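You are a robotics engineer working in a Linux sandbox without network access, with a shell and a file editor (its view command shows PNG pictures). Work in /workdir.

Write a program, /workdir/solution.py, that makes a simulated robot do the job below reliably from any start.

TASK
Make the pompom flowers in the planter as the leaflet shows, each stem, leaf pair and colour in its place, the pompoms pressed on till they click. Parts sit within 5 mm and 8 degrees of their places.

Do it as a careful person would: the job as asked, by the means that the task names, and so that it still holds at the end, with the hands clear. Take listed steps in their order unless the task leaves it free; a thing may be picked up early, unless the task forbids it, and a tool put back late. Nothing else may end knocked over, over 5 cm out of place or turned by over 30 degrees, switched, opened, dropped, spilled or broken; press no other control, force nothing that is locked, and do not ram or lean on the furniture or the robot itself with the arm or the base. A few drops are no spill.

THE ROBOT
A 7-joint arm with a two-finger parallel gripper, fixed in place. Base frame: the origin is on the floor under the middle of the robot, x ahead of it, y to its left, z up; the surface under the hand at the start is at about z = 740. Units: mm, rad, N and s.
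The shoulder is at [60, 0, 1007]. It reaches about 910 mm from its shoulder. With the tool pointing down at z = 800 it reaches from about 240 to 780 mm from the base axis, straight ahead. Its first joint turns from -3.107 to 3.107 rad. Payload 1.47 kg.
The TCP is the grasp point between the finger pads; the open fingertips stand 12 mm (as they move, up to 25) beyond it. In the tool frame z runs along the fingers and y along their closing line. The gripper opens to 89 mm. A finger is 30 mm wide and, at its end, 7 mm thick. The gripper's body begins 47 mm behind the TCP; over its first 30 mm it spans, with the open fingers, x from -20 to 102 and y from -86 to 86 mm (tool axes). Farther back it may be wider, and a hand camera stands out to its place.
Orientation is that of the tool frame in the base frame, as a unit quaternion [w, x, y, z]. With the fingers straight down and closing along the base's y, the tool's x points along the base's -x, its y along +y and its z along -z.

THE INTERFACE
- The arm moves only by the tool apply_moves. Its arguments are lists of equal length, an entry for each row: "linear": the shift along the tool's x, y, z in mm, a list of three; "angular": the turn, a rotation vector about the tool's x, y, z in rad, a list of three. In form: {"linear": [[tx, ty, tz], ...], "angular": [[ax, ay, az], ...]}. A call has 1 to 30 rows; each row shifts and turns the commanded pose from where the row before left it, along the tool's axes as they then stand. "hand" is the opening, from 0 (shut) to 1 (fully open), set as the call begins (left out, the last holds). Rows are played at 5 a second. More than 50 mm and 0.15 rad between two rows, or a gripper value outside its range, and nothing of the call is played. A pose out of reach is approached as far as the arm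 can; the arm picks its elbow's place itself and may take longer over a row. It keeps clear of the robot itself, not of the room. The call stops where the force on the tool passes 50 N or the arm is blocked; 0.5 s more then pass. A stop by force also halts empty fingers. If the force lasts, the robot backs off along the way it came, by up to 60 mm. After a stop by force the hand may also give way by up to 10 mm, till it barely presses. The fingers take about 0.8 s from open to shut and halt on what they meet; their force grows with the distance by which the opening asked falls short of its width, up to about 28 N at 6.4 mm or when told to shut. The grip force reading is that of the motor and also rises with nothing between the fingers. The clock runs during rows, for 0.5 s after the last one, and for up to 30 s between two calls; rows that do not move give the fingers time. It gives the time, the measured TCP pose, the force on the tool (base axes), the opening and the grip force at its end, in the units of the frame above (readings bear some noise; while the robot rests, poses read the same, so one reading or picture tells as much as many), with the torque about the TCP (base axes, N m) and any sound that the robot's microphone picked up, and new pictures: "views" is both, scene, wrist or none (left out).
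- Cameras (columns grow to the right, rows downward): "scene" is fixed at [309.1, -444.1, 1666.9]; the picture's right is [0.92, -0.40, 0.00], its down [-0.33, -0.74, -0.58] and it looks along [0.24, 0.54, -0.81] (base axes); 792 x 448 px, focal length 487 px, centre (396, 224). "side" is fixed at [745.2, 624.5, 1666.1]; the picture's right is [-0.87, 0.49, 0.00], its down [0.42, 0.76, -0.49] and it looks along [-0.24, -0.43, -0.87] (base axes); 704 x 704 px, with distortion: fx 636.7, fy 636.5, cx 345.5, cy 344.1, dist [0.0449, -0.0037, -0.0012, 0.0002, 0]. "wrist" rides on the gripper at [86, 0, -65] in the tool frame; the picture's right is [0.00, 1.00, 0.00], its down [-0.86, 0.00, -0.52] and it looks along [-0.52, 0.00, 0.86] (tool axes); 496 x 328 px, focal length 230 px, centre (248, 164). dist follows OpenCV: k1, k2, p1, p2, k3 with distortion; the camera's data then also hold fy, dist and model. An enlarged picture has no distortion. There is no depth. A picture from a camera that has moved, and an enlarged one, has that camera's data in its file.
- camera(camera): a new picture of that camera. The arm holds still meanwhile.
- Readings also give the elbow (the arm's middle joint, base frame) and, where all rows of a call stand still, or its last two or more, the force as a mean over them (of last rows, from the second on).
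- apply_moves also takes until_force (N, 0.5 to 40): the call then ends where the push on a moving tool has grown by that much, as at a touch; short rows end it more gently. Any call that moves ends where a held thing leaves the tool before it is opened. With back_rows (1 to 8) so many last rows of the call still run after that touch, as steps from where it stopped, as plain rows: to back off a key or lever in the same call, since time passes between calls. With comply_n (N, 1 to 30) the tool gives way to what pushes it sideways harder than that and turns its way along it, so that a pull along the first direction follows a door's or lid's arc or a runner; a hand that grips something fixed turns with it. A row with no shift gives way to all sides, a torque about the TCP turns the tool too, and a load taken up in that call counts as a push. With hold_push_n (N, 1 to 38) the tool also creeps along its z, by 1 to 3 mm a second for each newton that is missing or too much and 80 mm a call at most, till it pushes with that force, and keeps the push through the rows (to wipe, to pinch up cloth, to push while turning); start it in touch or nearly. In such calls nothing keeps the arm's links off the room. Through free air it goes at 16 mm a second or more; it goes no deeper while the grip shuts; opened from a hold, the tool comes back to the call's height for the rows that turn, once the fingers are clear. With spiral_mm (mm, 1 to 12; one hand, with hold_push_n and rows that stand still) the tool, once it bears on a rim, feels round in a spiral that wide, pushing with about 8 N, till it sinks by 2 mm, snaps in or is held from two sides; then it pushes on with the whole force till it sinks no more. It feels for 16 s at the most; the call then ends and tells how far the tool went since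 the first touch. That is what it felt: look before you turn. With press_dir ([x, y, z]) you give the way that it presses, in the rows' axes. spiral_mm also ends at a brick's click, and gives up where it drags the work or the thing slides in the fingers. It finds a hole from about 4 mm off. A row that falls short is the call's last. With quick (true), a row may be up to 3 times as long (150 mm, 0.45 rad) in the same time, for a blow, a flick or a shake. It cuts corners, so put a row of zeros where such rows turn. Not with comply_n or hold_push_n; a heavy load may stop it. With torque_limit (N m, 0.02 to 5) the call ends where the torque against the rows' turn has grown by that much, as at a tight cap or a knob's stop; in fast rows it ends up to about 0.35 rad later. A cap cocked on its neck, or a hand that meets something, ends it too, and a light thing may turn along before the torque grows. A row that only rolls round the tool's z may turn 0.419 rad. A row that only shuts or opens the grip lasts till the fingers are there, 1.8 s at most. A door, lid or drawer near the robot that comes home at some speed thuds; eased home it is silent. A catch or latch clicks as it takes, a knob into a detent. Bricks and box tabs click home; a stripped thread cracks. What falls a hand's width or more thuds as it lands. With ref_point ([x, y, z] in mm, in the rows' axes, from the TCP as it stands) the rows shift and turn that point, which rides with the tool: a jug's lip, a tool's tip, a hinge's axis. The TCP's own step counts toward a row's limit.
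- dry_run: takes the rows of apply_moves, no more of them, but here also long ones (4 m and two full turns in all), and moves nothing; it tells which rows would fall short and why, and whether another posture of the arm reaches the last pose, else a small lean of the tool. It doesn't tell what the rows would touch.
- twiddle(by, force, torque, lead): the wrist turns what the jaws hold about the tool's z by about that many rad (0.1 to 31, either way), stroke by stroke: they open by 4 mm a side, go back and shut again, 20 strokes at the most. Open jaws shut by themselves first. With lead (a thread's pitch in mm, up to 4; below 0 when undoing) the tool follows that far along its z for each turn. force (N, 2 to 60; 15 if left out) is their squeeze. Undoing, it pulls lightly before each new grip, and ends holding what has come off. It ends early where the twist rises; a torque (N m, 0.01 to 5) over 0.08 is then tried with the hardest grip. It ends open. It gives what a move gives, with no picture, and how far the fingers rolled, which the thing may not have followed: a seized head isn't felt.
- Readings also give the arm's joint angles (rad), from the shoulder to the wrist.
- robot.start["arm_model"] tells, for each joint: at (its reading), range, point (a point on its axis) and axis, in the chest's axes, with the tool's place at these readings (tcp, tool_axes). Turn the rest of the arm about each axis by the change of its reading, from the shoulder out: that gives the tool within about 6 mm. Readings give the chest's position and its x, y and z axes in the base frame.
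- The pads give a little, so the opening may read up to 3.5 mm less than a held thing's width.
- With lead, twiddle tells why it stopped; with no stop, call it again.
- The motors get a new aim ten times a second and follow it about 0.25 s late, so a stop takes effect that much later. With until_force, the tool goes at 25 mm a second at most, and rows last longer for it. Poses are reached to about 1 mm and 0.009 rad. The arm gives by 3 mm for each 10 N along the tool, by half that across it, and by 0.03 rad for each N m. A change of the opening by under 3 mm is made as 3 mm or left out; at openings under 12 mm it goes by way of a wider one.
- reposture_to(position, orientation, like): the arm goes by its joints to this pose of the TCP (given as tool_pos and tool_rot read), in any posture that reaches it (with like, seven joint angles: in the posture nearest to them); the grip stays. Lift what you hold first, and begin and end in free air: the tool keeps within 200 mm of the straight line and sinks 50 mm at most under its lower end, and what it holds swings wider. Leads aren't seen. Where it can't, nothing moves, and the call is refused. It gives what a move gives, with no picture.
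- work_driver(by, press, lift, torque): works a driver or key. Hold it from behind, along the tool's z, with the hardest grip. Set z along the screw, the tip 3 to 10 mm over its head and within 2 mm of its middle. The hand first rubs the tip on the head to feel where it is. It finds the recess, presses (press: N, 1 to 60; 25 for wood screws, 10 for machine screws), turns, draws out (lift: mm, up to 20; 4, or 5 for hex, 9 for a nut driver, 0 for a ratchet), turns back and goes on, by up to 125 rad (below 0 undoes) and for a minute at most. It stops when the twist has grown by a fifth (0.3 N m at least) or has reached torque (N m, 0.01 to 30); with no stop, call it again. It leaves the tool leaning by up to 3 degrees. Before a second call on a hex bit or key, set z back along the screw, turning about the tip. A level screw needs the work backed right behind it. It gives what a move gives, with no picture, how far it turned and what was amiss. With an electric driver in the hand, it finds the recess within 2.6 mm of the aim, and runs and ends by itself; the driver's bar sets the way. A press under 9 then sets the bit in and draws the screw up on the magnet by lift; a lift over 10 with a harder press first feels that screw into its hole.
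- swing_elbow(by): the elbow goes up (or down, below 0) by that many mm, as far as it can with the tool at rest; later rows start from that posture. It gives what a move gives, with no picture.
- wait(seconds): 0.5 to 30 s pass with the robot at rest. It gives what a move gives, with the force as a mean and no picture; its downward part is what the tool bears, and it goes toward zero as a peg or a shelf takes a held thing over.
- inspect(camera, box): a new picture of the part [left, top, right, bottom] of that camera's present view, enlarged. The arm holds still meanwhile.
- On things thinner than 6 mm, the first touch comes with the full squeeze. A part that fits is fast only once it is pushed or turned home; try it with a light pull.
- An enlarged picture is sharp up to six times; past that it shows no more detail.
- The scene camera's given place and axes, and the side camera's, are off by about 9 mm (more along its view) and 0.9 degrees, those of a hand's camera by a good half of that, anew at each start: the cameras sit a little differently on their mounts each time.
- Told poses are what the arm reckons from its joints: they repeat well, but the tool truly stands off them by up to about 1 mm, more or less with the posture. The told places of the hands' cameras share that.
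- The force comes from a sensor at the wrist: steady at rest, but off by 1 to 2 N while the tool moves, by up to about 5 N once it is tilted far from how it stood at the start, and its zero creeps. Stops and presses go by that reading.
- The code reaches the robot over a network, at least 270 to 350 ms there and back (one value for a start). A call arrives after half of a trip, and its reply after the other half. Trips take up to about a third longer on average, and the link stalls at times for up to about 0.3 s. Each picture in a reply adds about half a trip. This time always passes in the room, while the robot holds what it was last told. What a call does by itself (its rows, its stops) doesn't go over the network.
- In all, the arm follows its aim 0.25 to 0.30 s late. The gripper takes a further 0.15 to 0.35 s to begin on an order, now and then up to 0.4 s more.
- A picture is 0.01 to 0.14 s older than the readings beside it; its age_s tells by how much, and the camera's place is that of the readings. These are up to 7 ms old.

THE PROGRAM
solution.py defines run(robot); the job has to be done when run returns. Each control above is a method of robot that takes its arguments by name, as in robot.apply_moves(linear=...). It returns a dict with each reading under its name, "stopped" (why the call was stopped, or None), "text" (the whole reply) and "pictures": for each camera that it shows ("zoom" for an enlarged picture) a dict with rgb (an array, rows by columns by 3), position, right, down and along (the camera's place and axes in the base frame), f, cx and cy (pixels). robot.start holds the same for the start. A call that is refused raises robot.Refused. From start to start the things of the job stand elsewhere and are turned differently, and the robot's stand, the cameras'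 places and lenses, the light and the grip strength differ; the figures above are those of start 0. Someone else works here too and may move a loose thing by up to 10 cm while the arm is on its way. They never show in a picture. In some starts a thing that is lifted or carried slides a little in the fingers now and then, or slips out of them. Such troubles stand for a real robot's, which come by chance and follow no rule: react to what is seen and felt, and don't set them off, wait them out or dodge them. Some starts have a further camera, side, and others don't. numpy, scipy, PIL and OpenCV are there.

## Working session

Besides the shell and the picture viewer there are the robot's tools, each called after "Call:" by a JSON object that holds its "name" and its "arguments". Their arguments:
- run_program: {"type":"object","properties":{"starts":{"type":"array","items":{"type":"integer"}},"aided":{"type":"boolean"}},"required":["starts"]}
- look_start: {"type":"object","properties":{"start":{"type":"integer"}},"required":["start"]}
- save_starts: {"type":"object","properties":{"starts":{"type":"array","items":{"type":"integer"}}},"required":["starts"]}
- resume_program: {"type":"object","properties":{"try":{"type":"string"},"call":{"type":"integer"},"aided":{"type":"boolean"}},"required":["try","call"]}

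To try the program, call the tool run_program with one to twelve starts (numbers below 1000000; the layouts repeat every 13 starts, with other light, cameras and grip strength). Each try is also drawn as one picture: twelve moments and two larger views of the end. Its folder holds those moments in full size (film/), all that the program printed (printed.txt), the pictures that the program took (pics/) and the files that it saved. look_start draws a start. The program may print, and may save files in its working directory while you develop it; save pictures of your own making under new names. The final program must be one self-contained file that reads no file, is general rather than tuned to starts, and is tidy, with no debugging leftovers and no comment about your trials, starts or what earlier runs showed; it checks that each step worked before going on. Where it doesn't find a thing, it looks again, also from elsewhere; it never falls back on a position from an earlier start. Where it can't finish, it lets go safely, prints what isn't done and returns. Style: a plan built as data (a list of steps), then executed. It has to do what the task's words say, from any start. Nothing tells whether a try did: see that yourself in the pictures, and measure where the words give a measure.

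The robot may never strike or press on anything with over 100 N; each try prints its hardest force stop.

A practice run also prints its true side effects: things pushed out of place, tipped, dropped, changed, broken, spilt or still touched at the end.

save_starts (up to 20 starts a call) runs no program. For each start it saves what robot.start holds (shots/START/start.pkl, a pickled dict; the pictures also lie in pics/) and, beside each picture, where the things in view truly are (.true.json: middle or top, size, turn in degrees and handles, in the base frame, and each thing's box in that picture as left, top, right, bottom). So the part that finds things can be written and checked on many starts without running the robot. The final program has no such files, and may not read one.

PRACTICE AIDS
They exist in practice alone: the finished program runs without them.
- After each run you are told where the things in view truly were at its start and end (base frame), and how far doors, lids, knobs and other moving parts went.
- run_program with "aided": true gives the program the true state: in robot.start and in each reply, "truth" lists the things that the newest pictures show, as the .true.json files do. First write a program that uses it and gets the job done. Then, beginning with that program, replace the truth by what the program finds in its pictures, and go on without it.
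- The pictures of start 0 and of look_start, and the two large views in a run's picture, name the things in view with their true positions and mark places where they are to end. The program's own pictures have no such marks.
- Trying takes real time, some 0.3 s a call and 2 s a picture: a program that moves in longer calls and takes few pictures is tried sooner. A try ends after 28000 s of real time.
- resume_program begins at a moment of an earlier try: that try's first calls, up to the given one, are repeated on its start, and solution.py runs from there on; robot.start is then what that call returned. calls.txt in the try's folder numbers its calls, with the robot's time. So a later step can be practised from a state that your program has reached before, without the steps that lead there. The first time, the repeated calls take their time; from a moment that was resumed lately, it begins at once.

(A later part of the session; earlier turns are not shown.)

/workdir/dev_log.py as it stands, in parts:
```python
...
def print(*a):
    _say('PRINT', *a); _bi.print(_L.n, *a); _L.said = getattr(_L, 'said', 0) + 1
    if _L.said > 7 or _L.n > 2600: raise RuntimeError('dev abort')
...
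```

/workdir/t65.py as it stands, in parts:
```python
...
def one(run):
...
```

```bash
cd /workdir && sed -n 1,870p solution.py
```

```text
"""Builds the pompom flowers of the leaflet in the planter.

Everything is found with the hand camera, which is first calibrated on the planter's holes.
Units are mm, rad and N; poses are 4 x 4 matrices in the base frame unless said otherwise.
"""
from collections import Counter
from dataclasses import dataclass, replace
from functools import cache, cached_property
from itertools import accumulate, combinations, cycle, product

import cv2
import numpy as np
from scipy import ndimage
from scipy.optimize import least_squares
from scipy.spatial.transform import Rotation

# ---------------------------------------------------------------- geometry

X, Y, UP = np.eye(3)
DEG = np.pi / 180


def unit(v):
    v = np.asarray(v, float)
    return v / np.linalg.norm(v, axis=-1, keepdims=True)


def norm(v):
    return np.linalg.norm(v, axis=-1)


def turn(rotvec):
    return Rotation.from_rotvec(rotvec).as_matrix()


def rotvec(R):
    return Rotation.from_matrix(R).as_rotvec()


def angle_between(a, b):
    return np.arccos(np.clip(np.sum(unit(a) * unit(b), axis=-1), -1, 1))


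def wrap(angle, period=2 * np.pi):
    return (angle + period / 2) % period - period / 2


def heading(angle):
    angle = np.asarray(angle, float)
    return np.stack([np.cos(angle), np.sin(angle), 0 * angle], axis=-1)


def azimuth(v):
    v = np.asarray(v, float)
    return np.arctan2(v[..., 1], v[..., 0])


def pose(R=np.eye(3), p=(0, 0, 0)):
    R, p = np.asarray(R, float), np.asarray(p, float)
    T = np.zeros(np.broadcast_shapes(R.shape[:-2], p.shape[:-1]) + (4, 4))
    T[..., :3, :3], T[..., :3, 3], T[..., 3, 3] = R, p, 1
    return T


def inv(T):
    return np.linalg.inv(T)


def apply(T, points):
    """Points (n x 3, or one) carried by one pose or by each of several."""
    points = np.asarray(points, float)
    if points.ndim == 1:
        return T[..., :3, :3] @ points + T[..., :3, 3]
    return points @ np.swapaxes(T[..., :3, :3], -1, -2) + T[..., None, :3, 3]


def shifted(T, by):
    T = T.copy()
    T[..., :3, 3] += by
    return T


def nudged(T, step):
    """T shifted by step[:3] and turned about its own origin by step[3:], both in outer axes."""
    return pose(turn(step[3:6]) @ T[:3, :3], T[:3, 3] + step[:3])


def swing(a, b):
    """The least turn that takes direction a to direction b."""
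    axis = np.cross(unit(a), unit(b))
    if norm(axis) < 1e-9:
        axis = np.cross(a, X if abs(unit(a)[0]) < 0.9 else Y)
    return turn(unit(axis) * angle_between(a, b))


def axes_along(z):
    """Axes for a round part that points along z, with x level."""
    x = unit(np.cross(z, UP)) if abs(z[2]) < 0.99999 else X
    return np.array([x, np.cross(z, x), z]).T


def between(A, B, count):
    """count poses on the straight way from A (left out) to B."""
    s = np.arange(1, count + 1)[:, None] / count
    R = A[:3, :3] @ turn(s * rotvec(A[:3, :3].T @ B[:3, :3]))
    return pose(R, A[:3, 3] + s * (B[:3, 3] - A[:3, 3]))


def hand_down(spin, lean=(0, 0, 0)):
    """Tool axes with the fingers down and the camera's side towards azimuth spin, then leant."""
    return turn(lean) @ turn(np.multiply.outer(spin, UP)) @ np.diag([1.0, -1.0, -1.0])


class Trouble(Exception):
    """An attempt went wrong; the text says how."""


# ---------------------------------------------------------------- the arm's kinematics

class Kinematics:
    """Forward and inverse kinematics, for many postures at once."""

    def __init__(self, start):
        model = start["arm_model"]
        self.at = np.array(model["at"])
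        self.points = np.array(model["point"]) + start["chest position"]
        self.axes = unit(model["axis"])
        axes = Rotation.from_matrix(np.array(model["tool_axes"]).T).as_matrix()
        self.tool = pose(axes, np.add(model["tcp"], start["chest position"]))
        self.shoulder = self.points[0]
        # Postures are kept off the joints' ends, the stretched elbow and the overturned wrist.
        self.low = np.array([-2.4, -1.2, -1.6, 0.52, -2.0, -0.3, -2.8])
        self.high = np.array([2.4, 1.75, 1.6, 2.85, 2.0, 2.75, 2.8])

    def forward(self, q):
        """Tool poses, and each joint's point and axis."""
        q = np.atleast_2d(q)
        T = pose(p=np.zeros((len(q), 3)))
        points, axes = [], []
        for j in range(7):
            points.append(apply(T, self.points[j]))
            axes.append(T[:, :3, :3] @ self.axes[j])
            R = turn(np.outer(q[:, j] - self.at[j], self.axes[j]))
            T = T @ pose(R, self.points[j] - R @ self.points[j])
        return T @ self.tool, np.stack(points, 1), np.stack(axes, 1)

    def inverse(self, targets, seed=None):
        """Elbow-up postures for the target poses, and which of them are good."""
        targets = targets.reshape(-1, 4, 4)
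        if seed is None:
            bearing = azimuth(apply(targets, [0, 0, -200]) - self.shoulder)
            q = np.tile([0, 0.3, 0, 1.6, 0, 1.25, 0.0], (len(targets), 1))
            upright = targets[:, :3, 0] - targets[:, :3, 2] * (
                targets[:, 2, 0] / (targets[:, 2, 2] - 1.001))[:, None]
            q[:, 0], q[:, 6] = bearing, wrap(bearing - azimuth(upright))
        else:
            q = np.broadcast_to(seed, (len(targets), 7)).copy()
        for _ in range(22):
            T, points, axes = self.forward(q)
            miss = np.hstack([(targets[:, :3, 3] - T[:, :3, 3]) / 300,
                              rotvec(targets[:, :3, :3] @ np.swapaxes(T[:, :3, :3], 1, 2))])
            J = np.concatenate([np.cross(axes, T[:, None, :3, 3] - points) / 300, axes], 2)
            J_t, J = J, np.swapaxes(J, 1, 2)
            rest = np.zeros_like(q)
            rest[:, 2] = -0.3 * q[:, 2]
            rhs = miss[..., None] - J @ rest[..., None]
            step = (J_t @ np.linalg.solve(J @ J_t + 1e-3 * np.eye(6), rhs))[..., 0] + rest
            q += step / np.maximum(1, np.abs(step).max(1, keepdims=True) / 0.4)
            q[:, 3] = np.maximum(q[:, 3], 0.45)
        if seed is None:
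            q[:, 6] = wrap(q[:, 6])
        return q, (norm(miss) < 0.004) & self.allowed(q)

    def allowed(self, q):
        """With the wrist nearly straight, the forearm's roll adds to the hand's."""
        roll = q[:, 6] + q[:, 4] * np.cos(q[:, 5])
        return np.all((q > self.low) & (q < self.high), axis=1) & (np.abs(roll) < self.high[6])

    def balls(self, q):
        """Centres and radii of balls that cover the wrist and the forearm."""
        _, points, axes = self.forward(q)
        elbow, wrist, flange = points[:, 3], points[:, 5], points[:, 6]
        knuckle = flange - 90 * axes[:, 6]
        centres = [flange - 40 * axes[:, 6], knuckle, wrist, (wrist + knuckle) / 2]
        centres += [wrist + s * (elbow - wrist) for s in (0.2, 0.4, 0.6, 0.8, 1.0)]
        return np.stack(centres, 1), np.array([50, 60, 80, 80, 75, 75, 80, 90, 100.0])


# ---------------------------------------------------------------- shapes, for keeping clear

FULL_OPEN = 89.0


def fingertip(opening):
    """How far the fingertips stand beyond the TCP at an opening."""
    return np.sqrt(55.0 ** 2 - (35.5 - (FULL_OPEN - opening) / 2) ** 2) - 30.0


def grid(xs, ys, zs, radius):
    return np.stack(np.meshgrid(xs, ys, zs, [radius]), -1).reshape(-1, 4)


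def finger_balls(opening):
    """Balls (x, y, z, radius; tool frame) over both fingers."""
    y, tip = opening / 2, fingertip(opening)
    across = np.linspace(-14.5, 14.5, 7)
    one = np.vstack([grid(across, [y + 1, y + 6], [tip - 1], 1),
                     grid(across, [y + 3.5], tip - np.array([6, 12, 19, 26, 33]), 3.5),
                     grid([-5, 5], [y + 8], tip - np.array([12, 20, 28, 36]), 4.5)])
    return np.vstack([one, one * [1, -1, 1, 1]])


def body_balls(opening):
    """Balls over the fingers' links, the gripper's body and the camera, with some room to spare."""
    y, tip = opening / 2, fingertip(opening)
    link = np.vstack([grid([-8, 8], [y + 9], [tip - 44], 13), grid([-7, 7], [y + 25], [tip - 59], 15),
                      grid([-5, 5], [y + 34], [tip - 73], 18), grid([0], [y + 18], [tip - 90], 18)])
    return np.vstack([
        link, link * [1, -1, 1, 1],
        grid([-12, 0, 12], np.linspace(-42, 42, 7), [-57], 14),
        grid([-10, 10], np.linspace(-36, 36, 5), [-80], 22),
        grid([-7, 7], [-26, 0, 26], [-108, -138], 34), grid([0], [0], [-175], 58),
        grid([-41], [0], [-96, -113], 22),
        [[89, 0, -72, 24], [70, 0, -92, 14], [55, 0, -108, 14]]])


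def hand_balls(opening):
    return np.vstack([finger_balls(opening), body_balls(opening)])


def balls_in_view(opening):
    """Those of the hand's balls that its camera may see."""
    balls = hand_balls(opening)
    return balls[balls[:, 2] > -50]


@dataclass
class Solid:
    """A box with rounded edges: a ball, a rod or a slab, by its sizes."""
    pose: np.ndarray
    half: tuple
    radius: float = 0.0

    @property
    def corners(self):
        return apply(self.pose, grid(*np.outer(np.add(self.half, self.radius), [-1, 1]), 0)[:, :3])

    def distance(self, points):
        outside = np.abs((points - self.pose[:3, 3]) @ self.pose[:3, :3]) - self.half
        return norm(np.maximum(outside, 0)) + np.minimum(outside.max(-1), 0) - self.radius


def clearance(poses, balls, solids, enough=30.0):
    """For each pose, the least gap (up to enough) between the balls that ride on it and the solids."""
    poses = poses.reshape(-1, 4, 4)
    gaps = np.full(len(poses), float(enough))
    middle = (balls[:, :3].min(0) + balls[:, :3].max(0)) / 2
    extent = (norm(balls[:, :3] - middle) + balls[:, 3]).max()
    centres, middles = apply(poses, balls[:, :3]), apply(poses, middle)
    for solid in solids:
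        near = solid.distance(middles) < extent + gaps
        if near.any():
            gaps[near] = np.minimum(gaps[near], (solid.distance(centres[near]) - balls[:, 3]).min(1))
    return gaps


# ---------------------------------------------------------------- moving the arm

TABLE = 740.0
SKY = 950.0     # no part of the kit stands higher
MIDDLE = np.array([480.0, 0.0, TABLE])
NO_LOAD = np.zeros((0, 4))
STILL = {"linear": [[0, 0, 0]], "angular": [[0, 0, 0]]}


class Arm:
    """Moves the tool. Every move is reckoned from the pose last read."""

    def __init__(self, robot, obstacles):
        self.robot, self.obstacles = robot, obstacles
        self.kinematics = Kinematics(robot.start)
        self.load = NO_LOAD
        self.snaps = 0
        self.note(robot.start)

    def note(self, reply):
        w, x, y, z = reply["tool_rot"]
        self.pose = pose(Rotation.from_quat([x, y, z, w]).as_matrix(), reply["tool_pos"])
        self.joints = np.array(reply["joint angles"])
        self.opening = reply["opening"]
        self.snaps += any(line.startswith("heard") and ("snap" in line or "click" in line)
                          for line in reply["text"].splitlines())
        return reply

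    def play(self, path, **options):
        """Runs through the poses of path, a row each, till a call is stopped."""
        steps = inv(np.concatenate([self.pose[None], path[:-1]])) @ path
        for part in np.array_split(steps, -(-len(steps) // 30)):
            reply = self.note(self.robot.apply_moves(
                linear=part[:, :3, 3].tolist(), angular=rotvec(part[:, :3, :3]).tolist(), **options))
            if reply["stopped"]:
                break
        return reply

    def line(self, target, step=30.0, **options):
        gap = inv(self.pose) @ target
        rows = np.ceil(max(norm(gap[:3, 3]) / step, norm(rotvec(gap[:3, :3])) / 0.13, 1))
        return self.play(between(self.pose, target, int(rows)), **options)

    def shift(self, by, step=30.0, **options):
        return self.line(shifted(self.pose, by), step, **options)

    def jaws(self, opening):
        """Drives the fingers to an opening and gives the one they come to."""
        self.note(self.robot.apply_moves(hand=float(np.clip(opening / FULL_OPEN, 0, 1)), **STILL))
        for _ in range(4):
            before = self.opening
            self.note(self.robot.apply_moves(**STILL))
            if abs(self.opening - before) < 0.3:
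                break
        return self.opening

    def gaps(self, poses, postures, opening=None, solids=None, enough=60.0):
        """The room left round hand, load and forearm at each pose."""
        solids = self.obstacles() if solids is None else solids
        balls = np.vstack([hand_balls(self.opening if opening is None else opening), self.load])
        return np.minimum(clearance(poses, balls, solids, enough), self.forearm_gaps(postures, solids))

    def forearm_gaps(self, postures, solids):
        centres, radii = self.kinematics.balls(postures)
        return np.min([(solid.distance(centres) - radii).min(1) for solid in solids], axis=0)

    def lowest(self, poses):
        """The height of the lowest point of hand and load at each pose."""
        balls = np.vstack([hand_balls(self.opening), self.load])
        return (apply(poses, balls[:, :3])[..., 2] - balls[:, 3]).min(-1)

    def above(self, T, height):
        """The pose that far over T, or as far as the arm reaches."""
        poses = pose(T[:3, :3], T[:3, 3] + np.outer(np.linspace(height, 0, 25), UP))
        return poses[self.kinematics.inverse(poses)[1].argmax()]

    def climb(self, T, q, height, retreat):
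        """Poses and postures from T straight up to that height, then by retreat towards the open middle
        of the table. Where the arm doesn't reach that, it draws in."""
        poses, postures = [T], [q]
        inward = -unit((T[:3, 3] - self.kinematics.shoulder) * [1, 1, 0])
        for way in (max(0.0, height - T[2, 3]) * UP, retreat * unit((MIDDLE - T[:3, 3]) * [1, 1, 0])):
            if norm(way) > 3:
                pulls = np.outer([0, 30, 60, 100, 150, 220, -60, -120], inward)
                ends = pose(T[:3, :3], poses[-1][:3, 3] + way + pulls)
                found, good = self.kinematics.inverse(ends, postures[-1])
                if good.any():
                    rows = int(norm((ends[good.argmax()] - poses[-1])[:3, 3]) / 30) + 1
                    poses += list(between(poses[-1], ends[good.argmax()], rows))
                    postures += list(np.linspace(postures[-1], found[good.argmax()], rows + 1)[1:])
        return np.array(poses), np.array(postures)

    def crossing(self, a, b):
        """Poses and postures, a row apart, between two postures on the straight way in joint space."""
        probe = self.kinematics.forward(np.linspace(a, b, 13))[0]
        steps = inv(probe[:-1]) @ probe[1:]
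        rows = 12 * max(norm(steps[:, :3, 3]).max() / 40, norm(rotvec(steps[:, :3, :3])).max() / 0.125)
        postures = np.linspace(a, b, int(rows) + 3)[1:-1]
        return self.kinematics.forward(postures)[0], postures

    def posture(self):
        """The elbow-up posture nearest to the present one, with the upper arm the usual way round."""
        q = self.joints.copy()
        if abs(q[2]) > np.pi / 2:
            q[:3] = wrap(q[0] + np.pi), -q[1], wrap(q[2] + np.pi)
< truncated lines 372-525 >
...f without(self, things, margin):
        """This view, blind also where it would show the things."""
        balls = [carried(thing.pose, thing.kind.balls + [0, 0, 0, margin]) for thing in things]
        return replace(self, blind=np.maximum(self.blind, self.blot(np.vstack([NO_LOAD] + balls))))


def from_above(azimuths, elevations):
    """Directions that rise by each of the elevations towards each of the azimuths."""
    return np.vstack([heading(np.atleast_1d(azimuths)) * np.cos(e) + UP * np.sin(e) for e in np.atleast_1d(elevations)])


class Eye:
    """The hand camera: where to take it for a look, and its enlarged pictures."""

    def __init__(self, arm):
        self.arm = arm
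        self.correction = np.eye(4)
        self.lens = View.of(arm.robot.camera(camera="wrist")["pictures"]["wrist"])
        self.told_mount = inv(arm.pose) @ self.lens.told

    @property
    def mount(self):
        """The camera's pose in the tool frame."""
        return self.told_mount @ self.correction

    def in_the_way(self):
        return np.vstack([balls_in_view(self.arm.opening), self.arm.load])

    def view_of(self, picture):
        view = View.of(picture, self.correction)
        view.blind = view.blot(carried(self.arm.pose, self.in_the_way() + [0, 0, 0, 2]))
        return view

    def picture(self):
        return self.view_of(self.arm.robot.camera(camera="wrist")["pictures"]["wrist"])

    def enlarged(self, corner, size):
        box = np.r_[corner, corner + size].round().astype(int).tolist()
        return self.view_of(self.arm.robot.inspect(camera="wrist", box=box)["pictures"]["zoom"])

    def quarters(self):
        """Four enlarged pictures that overlap and make up the whole one."""
        size = self.lens.size
        return [self.enlarged(size * corner, size * 0.55) for corner in product((0, 0.45), repeat=2)]

    def close_up(self, points, border):
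        """An enlarged picture that shows the points with border mm round them."""
        points, lens = np.atleast_2d(points), replace(self.lens, pose=self.arm.pose @ self.mount)
        pixels, spare = lens.project(points) + 0.5, border * lens.scale(points)[:, None]
        low, high = np.clip([(pixels - spare).min(0), (pixels + spare).max(0)], 0, lens.size)
        size = lens.size * np.clip(((high - low) / lens.size).max(), 1 / 6, 1)
        corner = np.clip((low + high - size) / 2, 0, lens.size - size)
        return self.enlarged(corner, size)

    def sees(self, points, radius, balls):
        """Which of the points are in the picture and clear of the balls (all in the tool frame)."""
        seen = apply(inv(self.mount), points)
        size = radius / norm(seen)
        flat = seen[:, :2] / np.maximum(seen[:, 2:], 1.0)
        balls = carried(inv(self.mount), balls)
        apart = np.arccos(np.clip(unit(seen) @ unit(balls[:, :3]).T, -1, 1)) - balls[:, 3] / norm(balls[:, :3])
        inside = np.all(np.abs(flat) < self.lens.centre / self.lens.f - 1.25 * size[:, None], 1)
        return inside & (apart.min(1) > size + 0.03)

    def viewpoint(self, point, radius, places, blockers=(), solids=None, axes=None):
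        """The tool pose nearest at hand that puts the camera at one of the places, with a free view
        of the ball at point, room to the solids and, if given, one of those axes. None if there is none."""
        arm, mount = self.arm, self.mount
        ways = np.linspace(point + radius * unit(places - point), places, 40)
        room = np.linspace(min(0.7 * radius, 20), 2, 40)[:, None]
        places = places[np.all([np.ones(len(places))] + [(s.distance(ways) > room).all(0) for s in blockers], 0)]
        if axes is None:
            outward = np.cross(unit((point - arm.kinematics.shoulder) * [1, 1, 0]), UP)
            across = np.cross(UP, outward)
            leans = [0 * UP, 0.3 * outward, 0.6 * outward, -0.4 * outward, 0.45 * across, -0.45 * across]
            axes = np.concatenate([hand_down(np.arange(0, 360, 20) * DEG, lean) for lean in leans])
        tools = pose(axes[None], places[:, None] - axes @ mount[:3, 3]).reshape(-1, 4, 4)
        tools = tools[self.sees(apply(inv(tools), point), radius, self.in_the_way())]
        if not len(tools):
            return None
        postures, good = arm.kinematics.inverse(tools)
        askew = angle_between((tools @ mount)[:, :3, 2], point - (tools @ mount)[:, :3, 3])
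        cost = np.abs(postures - arm.joints) @ [2, 2, 1, 1, 1, 1, 0.6] + 1.5 * askew + 3 * (postures[:, 5] < 0.35)
        order = np.flatnonzero(good)[np.argsort(cost[good])]
        for batch in np.array_split(order, len(order) // 25 + 1):
            if len(batch) and (roomy := arm.gaps(tools[batch], postures[batch], solids=solids) > 22).any():
                return tools[batch[roomy.argmax()]]
        return None

    def look(self, point, radius, places, **options):
        """Goes and takes an enlarged picture of the ball at point; None if it can't be seen so."""
        target = self.viewpoint(point, radius, places, **options)
        if target is None:
            return None
        self.arm.travel(target)
        return self.close_up(point, radius)


# ---------------------------------------------------------------- the kit's shapes

HOLE_PITCH, HOLE_DEPTH, HOLE_RADIUS = 62.0, 24.0, 5.3
PLANTER_HEIGHT = 50.0
POMPOM_RADIUS, FLUFF_RADIUS = 20.7, 22.6    # as felt and as seen
SOCKET_DEPTH = 13.7     # also the length of a stem's tip
CLICK_STROKE = 2.0


def lathe(profile):
    """Points on a body of revolution about z, given as (radius, height) pairs."""
    ring = heading(np.arange(24) * 15 * DEG)
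    return np.vstack([radius * ring + z * UP for radius, z in profile])


def globe(count):
    """Directions spread evenly all round."""
    k = np.arange(count)
    z = 1 - (2 * k + 1) / count
    return heading(2.39996 * k) * np.sqrt(1 - z * z)[:, None] + z[:, None] * UP


def block(half, centre):
    return Solid(pose(p=centre), half)


def rod(x, y, low, high, radius):
    return Solid(pose(p=[x, y, (low + high) / 2]), (0, 0, max(0, (high - low) / 2 - radius)), radius)


@dataclass(eq=False)
class Kind:
    """A kind of thing, in its own frame: z is up once it is in its place."""
    name: str
    solids: list        # what the hand keeps clear of
    pieces: list        # convex point sets that make its outline
    balls: np.ndarray = None    # what cover it when it is carried
    length: float = 0.0
    shoulder: float = 0.0

    @cached_property
    def points(self):
        return np.vstack(self.pieces)

    @cached_property
    def middle(self):
        return (self.points.min(0) + self.points.max(0)) / 2

    @cached_property
    def radius(self):
        return norm(self.points - self.middle).max()


@dataclass(eq=False)
class Thing:
    kind: Kind
    pose: np.ndarray
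    doubt: float = 6.0  # how far off the pose may be

    @property
    def centre(self):
        return apply(self.pose, self.kind.middle)

    @property
    def points(self):
        return apply(self.pose, self.kind.points)

    @property
    def tilt(self):
        return angle_between(self.pose[:3, 2], UP)

    @property
    def solids(self):
        return [Solid(self.pose @ solid.pose, solid.half, solid.radius) for solid in self.kind.solids]

    def distance(self, points):
        return np.min([solid.distance(points) for solid in self.solids], axis=0)


def stem_kind(name, length, shoulder):
    """A stem stands on its origin: a thick foot up to the shoulder, a shaft, and a thin tip."""
    neck = length - SOCKET_DEPTH
    pieces = [lathe([(4.0, 0), (4.9, 0.9), (4.9, shoulder)]), lathe([(3.9, shoulder), (3.9, neck)]),
              lathe([(2.95, neck), (2.95, length - 1.2), (1.8, length)])]
    solids = [rod(0, 0, 0, shoulder + 3, 5), rod(0, 0, shoulder - 4, length + 1, 4)]
    balls = grid([0], [0], np.linspace(5, length - 4, 20), 5)
    return Kind(name, solids, pieces, balls, length, shoulder)


def leaf_kind():
    """A leaf pair stands on its hub; the two blades rise along x and -x."""
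    hub = lathe([(7.0, 0), (8.1, 1.5), (8.5, 2.6), (8.5, 11.4), (8.1, 12.5), (7.0, 14)])
    root = pose(turn(-0.49 * Y), [8.36, 0, 6.47])
    widths = zip([0, 2, 4.2, 7, 9.8, 13.2, 16.8, 20.4, 24.4, 28], [2.5, 4.6, 6.3, 7.7, 8.4, 8.3, 7.2, 5.4, 2.7, 0])
    blade = np.vstack([grid([x], [-y, y], [-1.4, 1.4], 0)[:, :3] for x, y in widths])
    roots = [root, pose(turn(np.pi * UP)) @ root]
    solids = [Solid(pose(p=[0, 0, 7]), (3, 3, 1.5), 5.5)]
    solids += [Solid(T @ pose(p=[x, 0, 0]), half, 1.4) for T in roots
               for x, half in ((11, (8, 7, 0)), (23, (3.6, 2.5, 0)))]
    balls = [[0, 0, 7, 8]] + [[side * x, 0, z, r] for side in (1, -1)
                              for x, z, r in ((15, 10, 7), (23, 14, 7), (31, 18.5, 3))]
    return Kind("leaf pair", solids, [hub] + [apply(T, blade) for T in roots], np.array(balls), 14.0)


def pompom_kind(colour):
    """A pompom's origin is the mouth of its socket, which points down."""
    middle = 20.0 * UP
    return Kind(colour + " pompom", [Solid(pose(p=middle), (0, 0, 0), POMPOM_RADIUS)],
                [middle + FLUFF_RADIUS * globe(900)], np.array([[*middle, FLUFF_RADIUS]]), 40.7)


def board_kind(name, pegs, rails=()):
    slab = block((105, 145, 3), [0, 0, 3])
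    solids = [slab, *rails]
    for x, y in pegs:
        solids += [Solid(pose(p=[x, y, 9.5]), (1.5, 1.5, 0), 4.7), rod(x, y, 8, 21, 2.8)]
    return Kind(name, solids, [slab.corners])


def planter_kind():
    """The planter's origin is the middle of its top; its row of holes runs along x. It tapers downward."""
    top, bottom = block((155, 41, 0), [0, 0, 0]), block((148.5, 34.5, 0), [0, 0, -PLANTER_HEIGHT])
    body = block((155, 41, PLANTER_HEIGHT / 2), [0, 0, -PLANTER_HEIGHT / 2])
    return Kind("planter", [body], [np.vstack([top.corners, bottom.corners])])


def leaflet_kind():
    """The leaflet's origin is the middle of its lower edge; it leans back towards x."""
    stand = Solid(pose(turn(27 * DEG * Y)) @ pose(p=[85, 0, 150]), (88, 214, 153))
    return Kind("leaflet", [stand], [stand.corners])


SHORT, MEDIUM, LONG = STEMS = (stem_kind("short stem", 89.3, 45.0), stem_kind("medium stem", 122.3, 58.5),
                               stem_kind("long stem", 155.3, 71.5))
LEAF = leaf_kind()
BLUE, PINK, RED, ORANGE, YELLOW = POMPOMS = tuple(map(pompom_kind, ("blue", "pink", "red", "orange", "yellow")))
PLANTER, LEAFLET = planter_kind(), leaflet_kind()
PEGS = {"stem board": [(-42, y) for y in (-105, -35, 35, 105)],
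        "pompom board": [(50, -95), (50, 0), (50, 95), (-50, -95), (-50, 60)]}
RAIL_HOLES = [(60, y, 6) for y in (-112, -56, 0, 56, 112)]
BOARDS = (board_kind("stem board", PEGS["stem board"], [block((14, 128, 11), [60, 0, 17])]),
          board_kind("pompom board", PEGS["pompom board"]))


# ---------------------------------------------------------------- the leaflet's plan

@dataclass(eq=False)
class Step:
    """Puts a part in its place. Holes count from -2, at the left end of the row, to 2."""
    kind: Kind
    hole: int
    yaw: float = 0.0    # of a leaf pair: degrees from the row, anticlockwise seen from above

    def __str__(self):
        return f"{self.kind.name} at hole {self.hole + 3}"

    @property
    def stem(self):
        """The step that plants this flower's stem."""
        return next(step for step in PLAN if step.hole == self.hole and step.kind in STEMS)

    @property
    def stroke(self):
        """How far the part goes into its hole, or over its stem's end."""
        stem = self.stem.kind
        return HOLE_DEPTH if self.kind in STEMS else stem.length - stem.shoulder if self.kind is LEAF else SOCKET_DEPTH

    @property
    def place(self):
        """The part's pose in the planter's frame."""
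        entry = 0.0 if self.kind in STEMS else self.stem.kind.length - HOLE_DEPTH
        return pose(turn(self.yaw * DEG * UP), [HOLE_PITCH * self.hole, 0, entry - self.stroke])


PANELS = [
    [Step(SHORT, 0)],
    [Step(MEDIUM, -2), Step(MEDIUM, 2)],
    [Step(LONG, -1), Step(LONG, 1)],
    [Step(LEAF, -2, 35), Step(LEAF, 2, 35), Step(LEAF, -1, -35), Step(LEAF, 1, -35)],
    [Step(BLUE, 0)],
    [Step(YELLOW, -2), Step(ORANGE, 2)],
    [Step(PINK, -1), Step(RED, 1)],
]
PLAN = [step for panel in PANELS for step in panel]


# ---------------------------------------------------------------- the kit's colours

# Log red/green and log blue/green, less those of the table.
TINTS = {BLUE: (-0.46, 0.81), PINK: (0.84, 0.46), RED: (1.8, 0.35), ORANGE: (0.86, -1.08), YELLOW: (0.42, -1.58)}
BEAD_TINT = np.array([0.3, -0.22])


def chroma(rgb):
    logs = np.log(rgb + 4)
    return logs[..., ::2] - logs[..., 1:2]


class Palette:
    """Tells things by their colour against the table's, which takes out the camera's cast."""

    def __init__(self, views):
        self.table_chroma = np.median(np.vstack([chroma(view.smooth)[:200, 100:400].reshape(-1, 2)
                                                 for view in views]), axis=0)

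    def tint(self, rgb):
        return chroma(rgb) - self.table_chroma

    def green(self, view):
        """Stems and leaves. Where they shine they lack red only."""
        red, blue = np.moveaxis(self.tint(view.smooth), -1, 0)
        shiny = ndimage.binary_erosion((red < -0.11) & (blue < 0.04) & (view.smooth[..., 1] > 50))
        return (shiny | (red < -0.17) & (blue < -0.17)).astype(np.float32)

    def vivid(self, view):
        """Pompoms: strong colours other than green and brown."""
        red, blue = np.moveaxis(self.tint(view.smooth), -1, 0)
        mask = (blue > 0.42) | (red > 0.3) & ((blue > 0.25) | (red - blue > 1.1)) | (red > 0) & (blue < -0.75)
        return (mask & (view.smooth.max(-1) > 14)).astype(np.float32)

    def table(self, view):
        return (np.abs(self.tint(view.smooth).sum(-1)) < 0.1).astype(np.float32)

    def plain(self, view):
        """White and wooden things. Sunlight makes white look warm, but also bright."""
        red, blue = np.moveaxis(self.tint(view.smooth), -1, 0)
        light, table = view.smooth.mean(-1), self.table(view) > 0
        bright = light > 1.4 * np.median(light[table] if table.any() else light)
        plain = (red + blue > 0.1) & (self.vivid(view) == 0)
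        warm = red - blue > 0.2 + 0.15 * bright
        return (plain & ~warm).astype(np.float32), (plain & warm).astype(np.float32)

    def white(self, view):
        return self.plain(view)[0]

    def wood(self, view):
        return self.plain(view)[1]

    def pompom_of(self, rgb):
        """The kind of pompom that has this mean colour."""
        tint = complex(*self.tint(rgb))
        ratios = {kind: np.log(tint / complex(*known)) for kind, known in TINTS.items()}
        return min(ratios, key=lambda kind: np.hypot(ratios[kind].real / 2, ratios[kind].imag))


# ---------------------------------------------------------------- fitting shapes to pictures

def outline(view, T, pieces, spacing):
```

```bash
cd /workdir && cat > t66.py <<'E'
exec(open('t65.py').read().split("if __name__")[0])
for run in sys.argv[1:]:
    t0=time.time()
    for _,n,r in one(run):
        print(run,n,*['q%.2f l%.0f e%.1f t%.1f/%d %s |'%x for x in r],flush=True)
    print(run,'%.0f s'%(time.time()-t0),flush=True)
E
export OMP_NUM_THREADS=1 OPENBLAS_NUM_THREADS=1
(timeout 500 python t66.py 029_start159 029_start156 029_start157 029_start158 029_start160 029_start161 > /tmp/a.txt 2>&1 &) ; timeout 500 python t66.py 029_start162 029_start163 029_start164 029_start165 029_start167 029_start168 > /tmp/b.txt 2>&1; sleep 20; cat /tmp/a.txt /tmp/b.txt | cut -c1-150
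```

```text
(no output)
```

```bash
cd /workdir && cat src/p8_hand.py src/p9_build.py
```

```text
# ---------------------------------------------------------------- taking parts and laying them down

RISE = 50.0     # the hand comes to a part, and leaves it, straight up and down by this much


class Hand:
    """Takes parts, watches how they sit in the fingers, and lays them down."""

    def __init__(self, finder, planner):
        self.finder, self.planner = finder, planner
        self.arm, self.eye, self.scene = finder.arm, finder.eye, finder.scene
        self.kind = self.grip = None
        self.felt = None    # the hold as it follows from touches, without the last picture's say

    @property
    def load(self):
        return Thing(self.kind, self.arm.pose @ self.grip.hold)

    @property
    def empty(self):
        return self.kind is None or not -7 < self.arm.opening - self.grip.width < 4

    def note_hold(self, T):
        """Notes that the load is now at the pose T."""
        self.grip = replace(self.grip, hold=inv(self.arm.pose) @ T)
        self.arm.load = carried(self.grip.hold, self.kind.balls)

    def sighted(self, part, view):
        """The part as a picture shows it just before it is gripped."""
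        fit = self.finder.refit(part, [view], 4, (2, 2, 0.3, 0.005, 0.005, 0.03))
        if fit.length < 40:
            return part
        seen = Thing(part.kind, fit.pose)
        if fit.share < 0.45 or norm(seen.centre - part.centre) > 5:
            raise Trouble(f"the {part.kind.name} isn't where it was")
        return seen

    def from_overhead(self, part, axes):
        """A pompom is placed best by a steep picture, taken with the hand turned as for the grip."""
        direction = from_above(azimuth(axes[:, 0]), 76 * DEG)
        for distance in (160, 220, 280) if part.kind in POMPOMS else ():
            if view := self.eye.look(part.centre, 25, part.centre + distance * direction, axes=axes[None]):
                return self.sighted(part, view)
        return None

    def close_on(self, part, grip):
        """Brings the open fingers round a part and shuts them on it."""
        arm, axes = self.arm, (part.pose @ inv(grip.hold))[:3, :3]
        arm.jaws(grip.opening)
        overhead = self.from_overhead(part, axes)
        part = overhead or part
        arm.travel(shifted(part.pose @ inv(grip.hold), RISE * UP))
        seen = self.sighted(part, self.eye.close_up(part.points, 12))
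        part = overhead if overhead and norm(seen.centre - overhead.centre) < 2.5 else seen
        goal = (part.pose @ inv(grip.hold))[:3, 3]
        arm.ease(np.zeros(3), goal - 2 * UP)
        if norm(arm.pose[:3, 3] - goal) > 3:
            raise Trouble(f"something is in the way of the {part.kind.name}")
        if not -7 < arm.jaws(0) - grip.width < 4:
            raise Trouble(f"the fingers missed the {part.kind.name}")
        return part

    def take(self, part, grip):
        part = self.close_on(part, grip)
        self.kind, self.grip = part.kind, grip
        self.note_hold(part.pose)
        self.felt = self.grip.hold
        self.scene.loose = [other for other in self.scene.loose if norm(other.centre - part.centre) > 8]
        if stopped := self.arm.shift(RISE * UP, 5, until_force=25)["stopped"]:
            raise Trouble(f"the {part.kind.name} doesn't come up: {stopped}")

    def gauge(self, view):
        """Corrects the hold by a picture of the load, which may have slid between the pads.
        In the deep shade between the fingers, green can't be told."""
        arm = self.arm
        fingers = view.blot(carried(arm.pose, balls_in_view(arm.opening) + [0, 0, 0, 1]))
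        shade = ndimage.binary_dilation(view.smooth.max(-1) < 28, iterations=5) & (self.kind not in POMPOMS)
        view = replace(view, blind=np.maximum(fingers, shade))
        across = unit(np.cross(arm.pose[:3, 1], UP))
        frame = pose(np.array([across, np.cross(UP, across), UP]).T, apply(arm.pose, [0, 0, 10]))

        def fit_from(T, trust):
            return self.finder.refit(Thing(self.kind, T), [view], 3, trust, frame=frame)

        felt = arm.pose @ self.felt
        fit = fit_from(felt, (0.3 if self.kind in POMPOMS else 0.7, 1.5, 1, 0.01, 0.03, 0.02))
        if fit.quality < 0.6:
            slides = [x * across + z * UP for x, z in product(np.arange(-20, 21, 5), repeat=2) if np.hypot(x, z) < 23]
            fits = [fit_from(shifted(felt, slide), (4, 1.5, 4, 0.02, 0.15, 0.05)) for slide in slides]
            slid = max(fits, key=lambda fit: fit.quality - norm((fit.pose - felt)[:3, 3]) / 200)
            if slid.quality > fit.quality + 0.2:
                fit, self.felt = slid, inv(arm.pose) @ slid.pose
        if self.empty or fit.share < 0.5:
            raise Trouble(f"the {self.kind.name} isn't seen in the fingers")
        if self.kind in POMPOMS and norm((fit.pose - felt)[:3, 3]) > 10:
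            raise Trouble(f"the {self.kind.name} has rolled in the fingers")
        self.note_hold(fit.pose)

    def let_go(self, rise):
        """Opens the fingers and draws straight up."""
        arm = self.arm
        arm.jaws(arm.opening + 14)
        self.kind, arm.load = None, NO_LOAD
        if stopped := arm.shift(rise * UP, 5, until_force=6)["stopped"]:
            raise Trouble("the hand doesn't come free: " + stopped)

    def lay_down(self):
        """Lays the load on free table, upright if the grip allows."""
        arm, kind = self.arm, self.kind
        places = self.planner.table_places(kind, self.load.centre)
        _, tool = self.planner.best_place(self.grip, *places(self.grip), RISE)
        if tool is None:
            raise Trouble(f"no place is found for the {kind.name}")
        arm.travel(shifted(tool, 15 * UP))
        if self.empty:
            raise Trouble(f"the {kind.name} slipped out of the fingers")
        arm.shift(-20 * UP, 1.5, until_force=3)
        self.scene.loose.append(replace(self.load, doubt=np.inf))
        self.let_go(RISE)

    def drag(self, part):
        """Draws a part that leaves no room for the fingers into the open, with their shut tips."""
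        arm = self.arm
        tool, shift = self.planner.drag(part)
        arm.jaws(0)
        arm.travel(shifted(tool, 25 * UP))
        arm.shift(-28 * UP, 1.5, until_force=3)
        arm.shift(shift, 2.5, hold_push_n=3, press_dir=(-arm.pose[2, :3]).tolist(), until_force=7)
        arm.shift(RISE * UP, 5, until_force=6)
        part.pose, part.doubt = shifted(part.pose, 0.7 * shift), np.inf

    def rearrange(self, part, picks):
        """Lays a part down so that it is handier. A ball can be taken any way round, if need be."""
        self.scene.unhandy.append(replace(part))
        places = self.planner.table_places(part.kind, part.centre)
        grip = self.planner.choose(picks, places, RISE)
        if grip is None and part.kind in POMPOMS and part.tilt > 0.01:
            part.pose = pose(p=part.centre - part.kind.middle)
            self.rearrange(part, self.planner.picks(part, RISE))
        elif grip is None:
            self.drag(part)
        else:
            self.take(part, grip)
            self.lay_down()

    def free(self):
        """Draws the hand up out of the way, lays down what it holds, and opens it."""
        arm = self.arm
        if self.empty:
            self.kind, arm.load = None, NO_LOAD
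            arm.jaws(arm.opening + 14)
        arm.shift(np.clip(SKY - arm.lowest(arm.pose), 0, 110) * UP, 5, until_force=10)
        if self.kind:
            self.lay_down()
        arm.shift(np.clip(SKY - arm.lowest(arm.pose), 0, 250) * UP, until_force=10)
        arm.jaws(FULL_OPEN)


# ---------------------------------------------------------------- building the flowers

# Where a part that doesn't go in at once is tried next, along the tool's x and y.
FEELING = [(0, 0), (0, 0), (1.6, 0), (-1.6, 0), (0, 1.6), (0, -1.6), (3.2, 0), (-3.2, 0)]


class Builder:
    """Carries out the steps of the plan."""

    def __init__(self, robot):
        self.scene = Scene()
        self.arm = Arm(robot, self.scene.solids)
        self.eye = Eye(self.arm)
        self.finder = Finder(self.eye, self.scene)
        self.planner = Planner(self.arm, self.scene)
        self.hand = Hand(self.finder, self.planner)
        self.clicked = set()
        self.turns, self.troubles = Counter(), Counter()

    def yaw_error(self, step):
        return wrap(azimuth(self.scene.planted[step][:3, 0]) - step.yaw * DEG, np.pi)

    def done(self, step):
        if step not in self.scene.planted:
            return False
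        if step.kind is LEAF:
            return abs(self.yaw_error(step)) < min(3.5 + 0.25 * self.turns[step], 6.5) * DEG
        return step.kind in STEMS or step in self.clicked

    def advance(self, step):
        """Does the next thing that the step lacks."""
        if step not in self.scene.planted:
            self.clicked.discard(step)
            self.fetch(step)
            self.mount(step)
        elif step.kind is LEAF:
            self.turn_flower(step)
        else:
            self.press(step)

    def work_through(self, steps):
        """Works till the steps are done and a look at the whole row bears it out. False if it gives up."""
        checked = False
        while True:
            step = next((step for step in steps if not self.done(step)), None)
            if step is None and checked:
                return True
            if self.troubles[step] > 7:
                return False
            try:
                if self.scene.stale:
                    self.hand.free()
                    self.finder.survey()
                elif step:
                    self.advance(step)
                else:
                    self.finder.check_row()
                checked = step is None
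            except (Trouble, self.arm.robot.Refused) as trouble:
                print(f"{step or 'checking the row'}: {trouble}")
                self.troubles[step] += 1
                self.scene.stale, checked = True, False

    def hover_height(self, kind, grip):
        """How high a part so held must stay for the camera to see the place below it; None if none will do."""
        heights = np.array([40, 55, 75, 100.0])
        balls = np.vstack([balls_in_view(grip.width), carried(grip.hold, kind.balls)])
        seen = self.eye.sees(apply(grip.hold, -np.outer(heights, UP)), 1.0, balls)
        return heights[seen.argmax()] if seen.any() else None

    def camouflage(self, step):
        """For each 10 degrees of the camera's bearing, a cost for green behind the end of the step's stem."""
        scene = self.scene
        if step.kind not in POMPOMS:
            return np.zeros(36)
        stem = Thing(step.stem.kind, scene.planter @ step.stem.place)
        ways = from_above(np.arange(0, 360, 10) * DEG, np.array([48, 57, 66]) * DEG)
        behind = apply(stem.pose, stem.kind.length * UP) - np.multiply.outer(np.arange(20, 140, 4), ways)
        gaps = [part.distance(behind).min(0) for part in scene.parts(but=stem) if part.kind not in POMPOMS]
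        return np.clip(1 - np.min(gaps + [np.full(len(ways), 12)], 0) / 12, 0, 1).reshape(3, 36).sum(0)

    def places(self, step):
        """A function that gives, for a grip, tool poses that put the part in its place, and their costs.
        A leaf pair may be let go a little early; it slides down the rest of the way."""
        if step.kind is LEAF:
            yaws, lifts = np.array(list(product((0, np.pi), (0.5, 6, 13, 20)))).T
        else:
            yaws, lifts = np.arange(0, 360, 10) * DEG, np.zeros(36)
        poses = self.scene.planter @ step.place @ pose(turn(np.outer(yaws, UP)), np.outer(lifts, UP))
        camouflage = self.camouflage(step)

        def places(grip):
            tools = poses @ inv(grip.hold)
            return tools, lifts / 8 + camouflage[np.round(azimuth(tools[:, :3, 0]) / (10 * DEG)).astype(int)]

        return places

    def fetch(self, step):
        """Takes a part for the step, in a grip that it can be mounted with."""
        kind = step.kind
        for _ in range(9):
            part = self.finder.locate(kind)
            picks = self.planner.picks(part, RISE)
            ready = kind not in POMPOMS or part.tilt < 0.01 and part.doubt < np.inf
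            fit = [replace(grip, cost=grip.cost + height / 60) for grip in picks
                   if ready and grip.firm and (height := self.hover_height(kind, grip))]
            if grip := self.planner.choose(fit, self.places(step), step.stroke + 40):
                return self.hand.take(part, grip)
            self.hand.rearrange(part, picks)
        raise Trouble(f"the {kind.name} can't be stood up")

    def aim(self, step, view):
        """Where the view shows the hole or the stem's end, and the way up from there; None if it doesn't."""
        scene, palette = self.scene, self.finder.palette
        if step.kind in STEMS:
            rim = hole_rim(scene.planter, step.hole)
            pixel = find_hole(view, palette, rim, 5)
            return None if pixel is None else (view.at_height(pixel, rim[2]) + 0.8 * UP, UP)
        stem = step.stem.kind
        foot = scene.planter @ step.stem.place
        trust = (1.5, 1.5, 0.3, 0.03, 0.03, 1e-5)
        fit = self.finder.refit(Thing(stem, foot), [view], 5, trust, frame=pose(p=foot[:3, 3]))
        return (apply(fit.pose, stem.length * UP), fit.pose[:3, 2]) if fit.share > 0.5 else None

    def line_up(self, step):
        """Holds the part upright over its place. Gives the entry, the way up from it, and how far
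        above its place the part is to be let go."""
        arm, hand, scene = self.arm, self.hand, self.scene
        for attempt in range(5):
            tools, costs = self.places(step)(hand.grip)
            place = apply(scene.planter, step.place[:3, 3])
            over_it = norm((hand.load.pose[:3, 3] - place)[:2]) < 20
            costs = costs + over_it * 3 * norm(rotvec(tools[:, :3, :3] @ arm.pose[:3, :3].T))
            _, tool = self.planner.best_place(hand.grip, tools, costs, step.stroke + 40)
            if tool is None:
                raise Trouble(f"the {step.kind.name} can't be brought to its place in this grip")
            lift = (tool @ hand.grip.hold)[2, 3] - place[2]
            if not over_it:
                arm.travel(arm.above(tool, SKY - arm.lowest(tool)))
                if attempt == 0 and not self.finder.planter_in_place(self.eye.picture()):
                    self.finder.find_planter_again()
                    continue
            arm.travel(arm.above(tool, step.stroke - lift + (self.hover_height(step.kind, hand.grip) or 55)))
            view = self.eye.close_up(np.vstack([hand.load.points, place + step.stroke * UP,
                                                hole_rim(scene.planter, step.hole)]), 8)
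            hand.gauge(view)
            target = self.aim(step, view)
            if target is None:
                self.finder.find_planter_again()
            elif step.kind in POMPOMS or hand.load.tilt < 1.5 * DEG:
                return *target, lift
        raise Trouble(f"the {step.kind.name} can't be lined up with its place")

    def lower(self, entry, axis, stroke):
        """Lowers the load onto the entry and on, first gently, then firmly.
        Gives how deep it went, and whether it came to bear there."""
        arm, hand = self.arm, self.hand
        arm.ease(hand.grip.hold[:3, 3], entry)
        end = stroke + (0 if hand.kind is LEAF else 4)
        for force in (4, 9):
            depth = (entry - hand.load.pose[:3, 3]) @ axis
            stopped = arm.shift((depth - end) * axis, 2, until_force=force)["stopped"]
            depth = (entry - hand.load.pose[:3, 3]) @ axis
            if hand.empty:
                raise Trouble(f"the {hand.kind.name} slipped out of the fingers")
            if not stopped or depth > stroke - 5:
                break
        return depth, bool(stopped)

    def mount(self, step):
        """Puts the held part in its place, lets go and looks whether it is there."""
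        arm, hand, scene, snaps = self.arm, self.hand, self.scene, self.arm.snaps
        for x, y in FEELING:
            entry, axis, lift = self.line_up(step)
            entry = entry + arm.pose[:3, :2] @ [x, y] * [1, 1, 0]
            depth, bears = self.lower(entry, axis, step.stroke - lift)
            if depth > step.stroke - lift - 6.5 and (bears or step.kind not in POMPOMS):
                break
            if depth < 4 or step.kind in STEMS:     # a touch beside the entry tells how low the part hangs
                hand.felt = inv(arm.pose) @ shifted(hand.load.pose, (depth - 0.5) * UP)
            arm.shift(max(15, depth + 15) * axis, 3, until_force=8)
        else:
            if step.kind in POMPOMS:    # laid down askew, it will show where its socket truly is
                hand.note_hold(hand.load.pose @ pose(turn(hand.grip.hold[1, :3] * 55 * DEG)))
            raise Trouble(f"the {step.kind.name} doesn't go on")
        scene.planted[step] = step.place
        if step.kind in POMPOMS and arm.snaps > snaps:
            self.clicked.add(step)
        hand.let_go(depth + 45)
        self.confirm(step)

    def confirm(self, step):
        view = self.eye.close_up(self.scene.planted_part(step).points, 15)
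        if not (self.finder.inspect(step, [view]) or self.finder.inspect_closely(step)):
            raise Trouble(f"the {step.kind.name} isn't seen in its place")

    def press(self, step):
        """Presses a pompom down with the shut fingers, each time harder, till it clicks."""
        arm, snaps = self.arm, self.arm.snaps
        top = self.scene.planted_part(step).centre + (POMPOM_RADIUS + CLICK_STROKE) * UP
        tools = pose(hand_down(np.arange(0, 360, 10) * DEG), top + (fingertip(0) + 8) * UP)
        costs = norm(rotvec(tools[:, :3, :3] @ arm.pose[:3, :3].T))
        _, tool = self.planner.best_place(Grip(np.eye(4), 0, 0), tools, costs, 20)
        if tool is None:
            raise Trouble(f"the {step.kind.name} can't be reached from above")
        arm.jaws(0)
        arm.travel(shifted(tool, 8 * UP))
        arm.ease(fingertip(0) * UP, top + 2 * UP)
        for force in (12, 24, 38):
            if arm.snaps == snaps:
                gap = apply(arm.pose, fingertip(0) * UP)[2] - top[2]
                arm.shift(-(gap + 8 + 0.3 * force) * UP, 1, until_force=force)
        arm.shift(60 * UP, 5)
        if arm.snaps == snaps:
            raise Trouble(f"the {step.kind.name} doesn't click")
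        self.clicked.add(step)
        self.confirm(step)

    def turn_flower(self, step):
        """A leaf pair that has swung aside is turned back with its stem, by the top of the flower."""
        arm, scene = self.arm, self.scene
        self.turns[step] += 1
        if self.turns[step] > 20:
            raise Trouble("the leaves don't stay as they are turned")
        top = scene.flower(step.hole)[-1]
        part = scene.planted_part(step.stem if top is step else top)
        grip = min(self.planner.picks(part, RISE), key=lambda grip: grip.cost, default=None)
        if grip is None:
            raise Trouble("the flower can't be gripped")
        about = pose(p=self.hand.close_on(part, grip).centre)
        arm.line(about @ pose(turn(-self.yaw_error(step) * UP)) @ inv(about) @ arm.pose, until_force=8)
        self.hand.let_go(RISE + 20)
        if not self.finder.inspect_closely(step):
            raise Trouble("the leaves aren't seen")


def run(robot):
    builder = Builder(robot)
    arm = builder.arm
    arm.square_up(pose(hand_down(np.pi / 2 * np.sign(-arm.joints[6])), [480, arm.pose[1, 3] / 2, SKY + 110]))
    for count in accumulate(map(len, PANELS)):
        if not builder.work_through(PLAN[:count]):
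            break
    try:
        builder.hand.free()
    except (Trouble, robot.Refused) as trouble:
        print(f"The hand isn't free: {trouble}")
    undone = [str(step) for step in PLAN if not builder.done(step)]
    print("Not done: " + ", ".join(undone) if undone else "All five flowers are built.")
```

```bash
cd /workdir && ls -la /tmp/a.txt /tmp/b.txt; pgrep -af t66; cat t66.py | head -3; timeout 60 python -X faulthandler -c "
import faulthandler; faulthandler.dump_traceback_later(40)
import sys; sys.argv=['x','029_start159']
exec(open('t66.py').read())" 2>&1 | head -30 | cut -c1-200; ls runs/029_start159; grep -c . runs/029_start159/log.txt
```

```text
-rw-r--r-- 1 agent agent 0 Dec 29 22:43 /tmp/a.txt
-rw-r--r-- 1 agent agent 0 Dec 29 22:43 /tmp/b.txt
exec(open('t65.py').read().split("if __name__")[0])
for run in sys.argv[1:]:
    t0=time.time()
Timeout (0:00:40)!
Thread 0x00007f7863d4b780 (most recent call first):
  File "/workdir/src/p1_geometry.py", line 29 in norm
  File "/workdir/src/p1_geometry.py", line 250 in distance
  File "/workdir/src/p2_arm.py", line 251 in hidden
  File "/workdir/src/p4_fitting.py", line 88 in fit_shape
  File "/workdir/src/p5_finding.py", line 189 in fit_part
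  File "/workdir/src/p6_scene.py", line 223 in refit
  File "<string>", line 18 in <lambda>
  File "/workdir/src/p8_hand.py", line 85 in fit_from
  File "/workdir/src/p8_hand.py", line 91 in gauge
  File "<string>", line 21 in one
  File "<string>", line 4 in <module>
  File "<string>", line 4 in <module>
calls.txt
film
film.png
log.txt
pics
printed.txt
rec.pkl
solution.py
842
```

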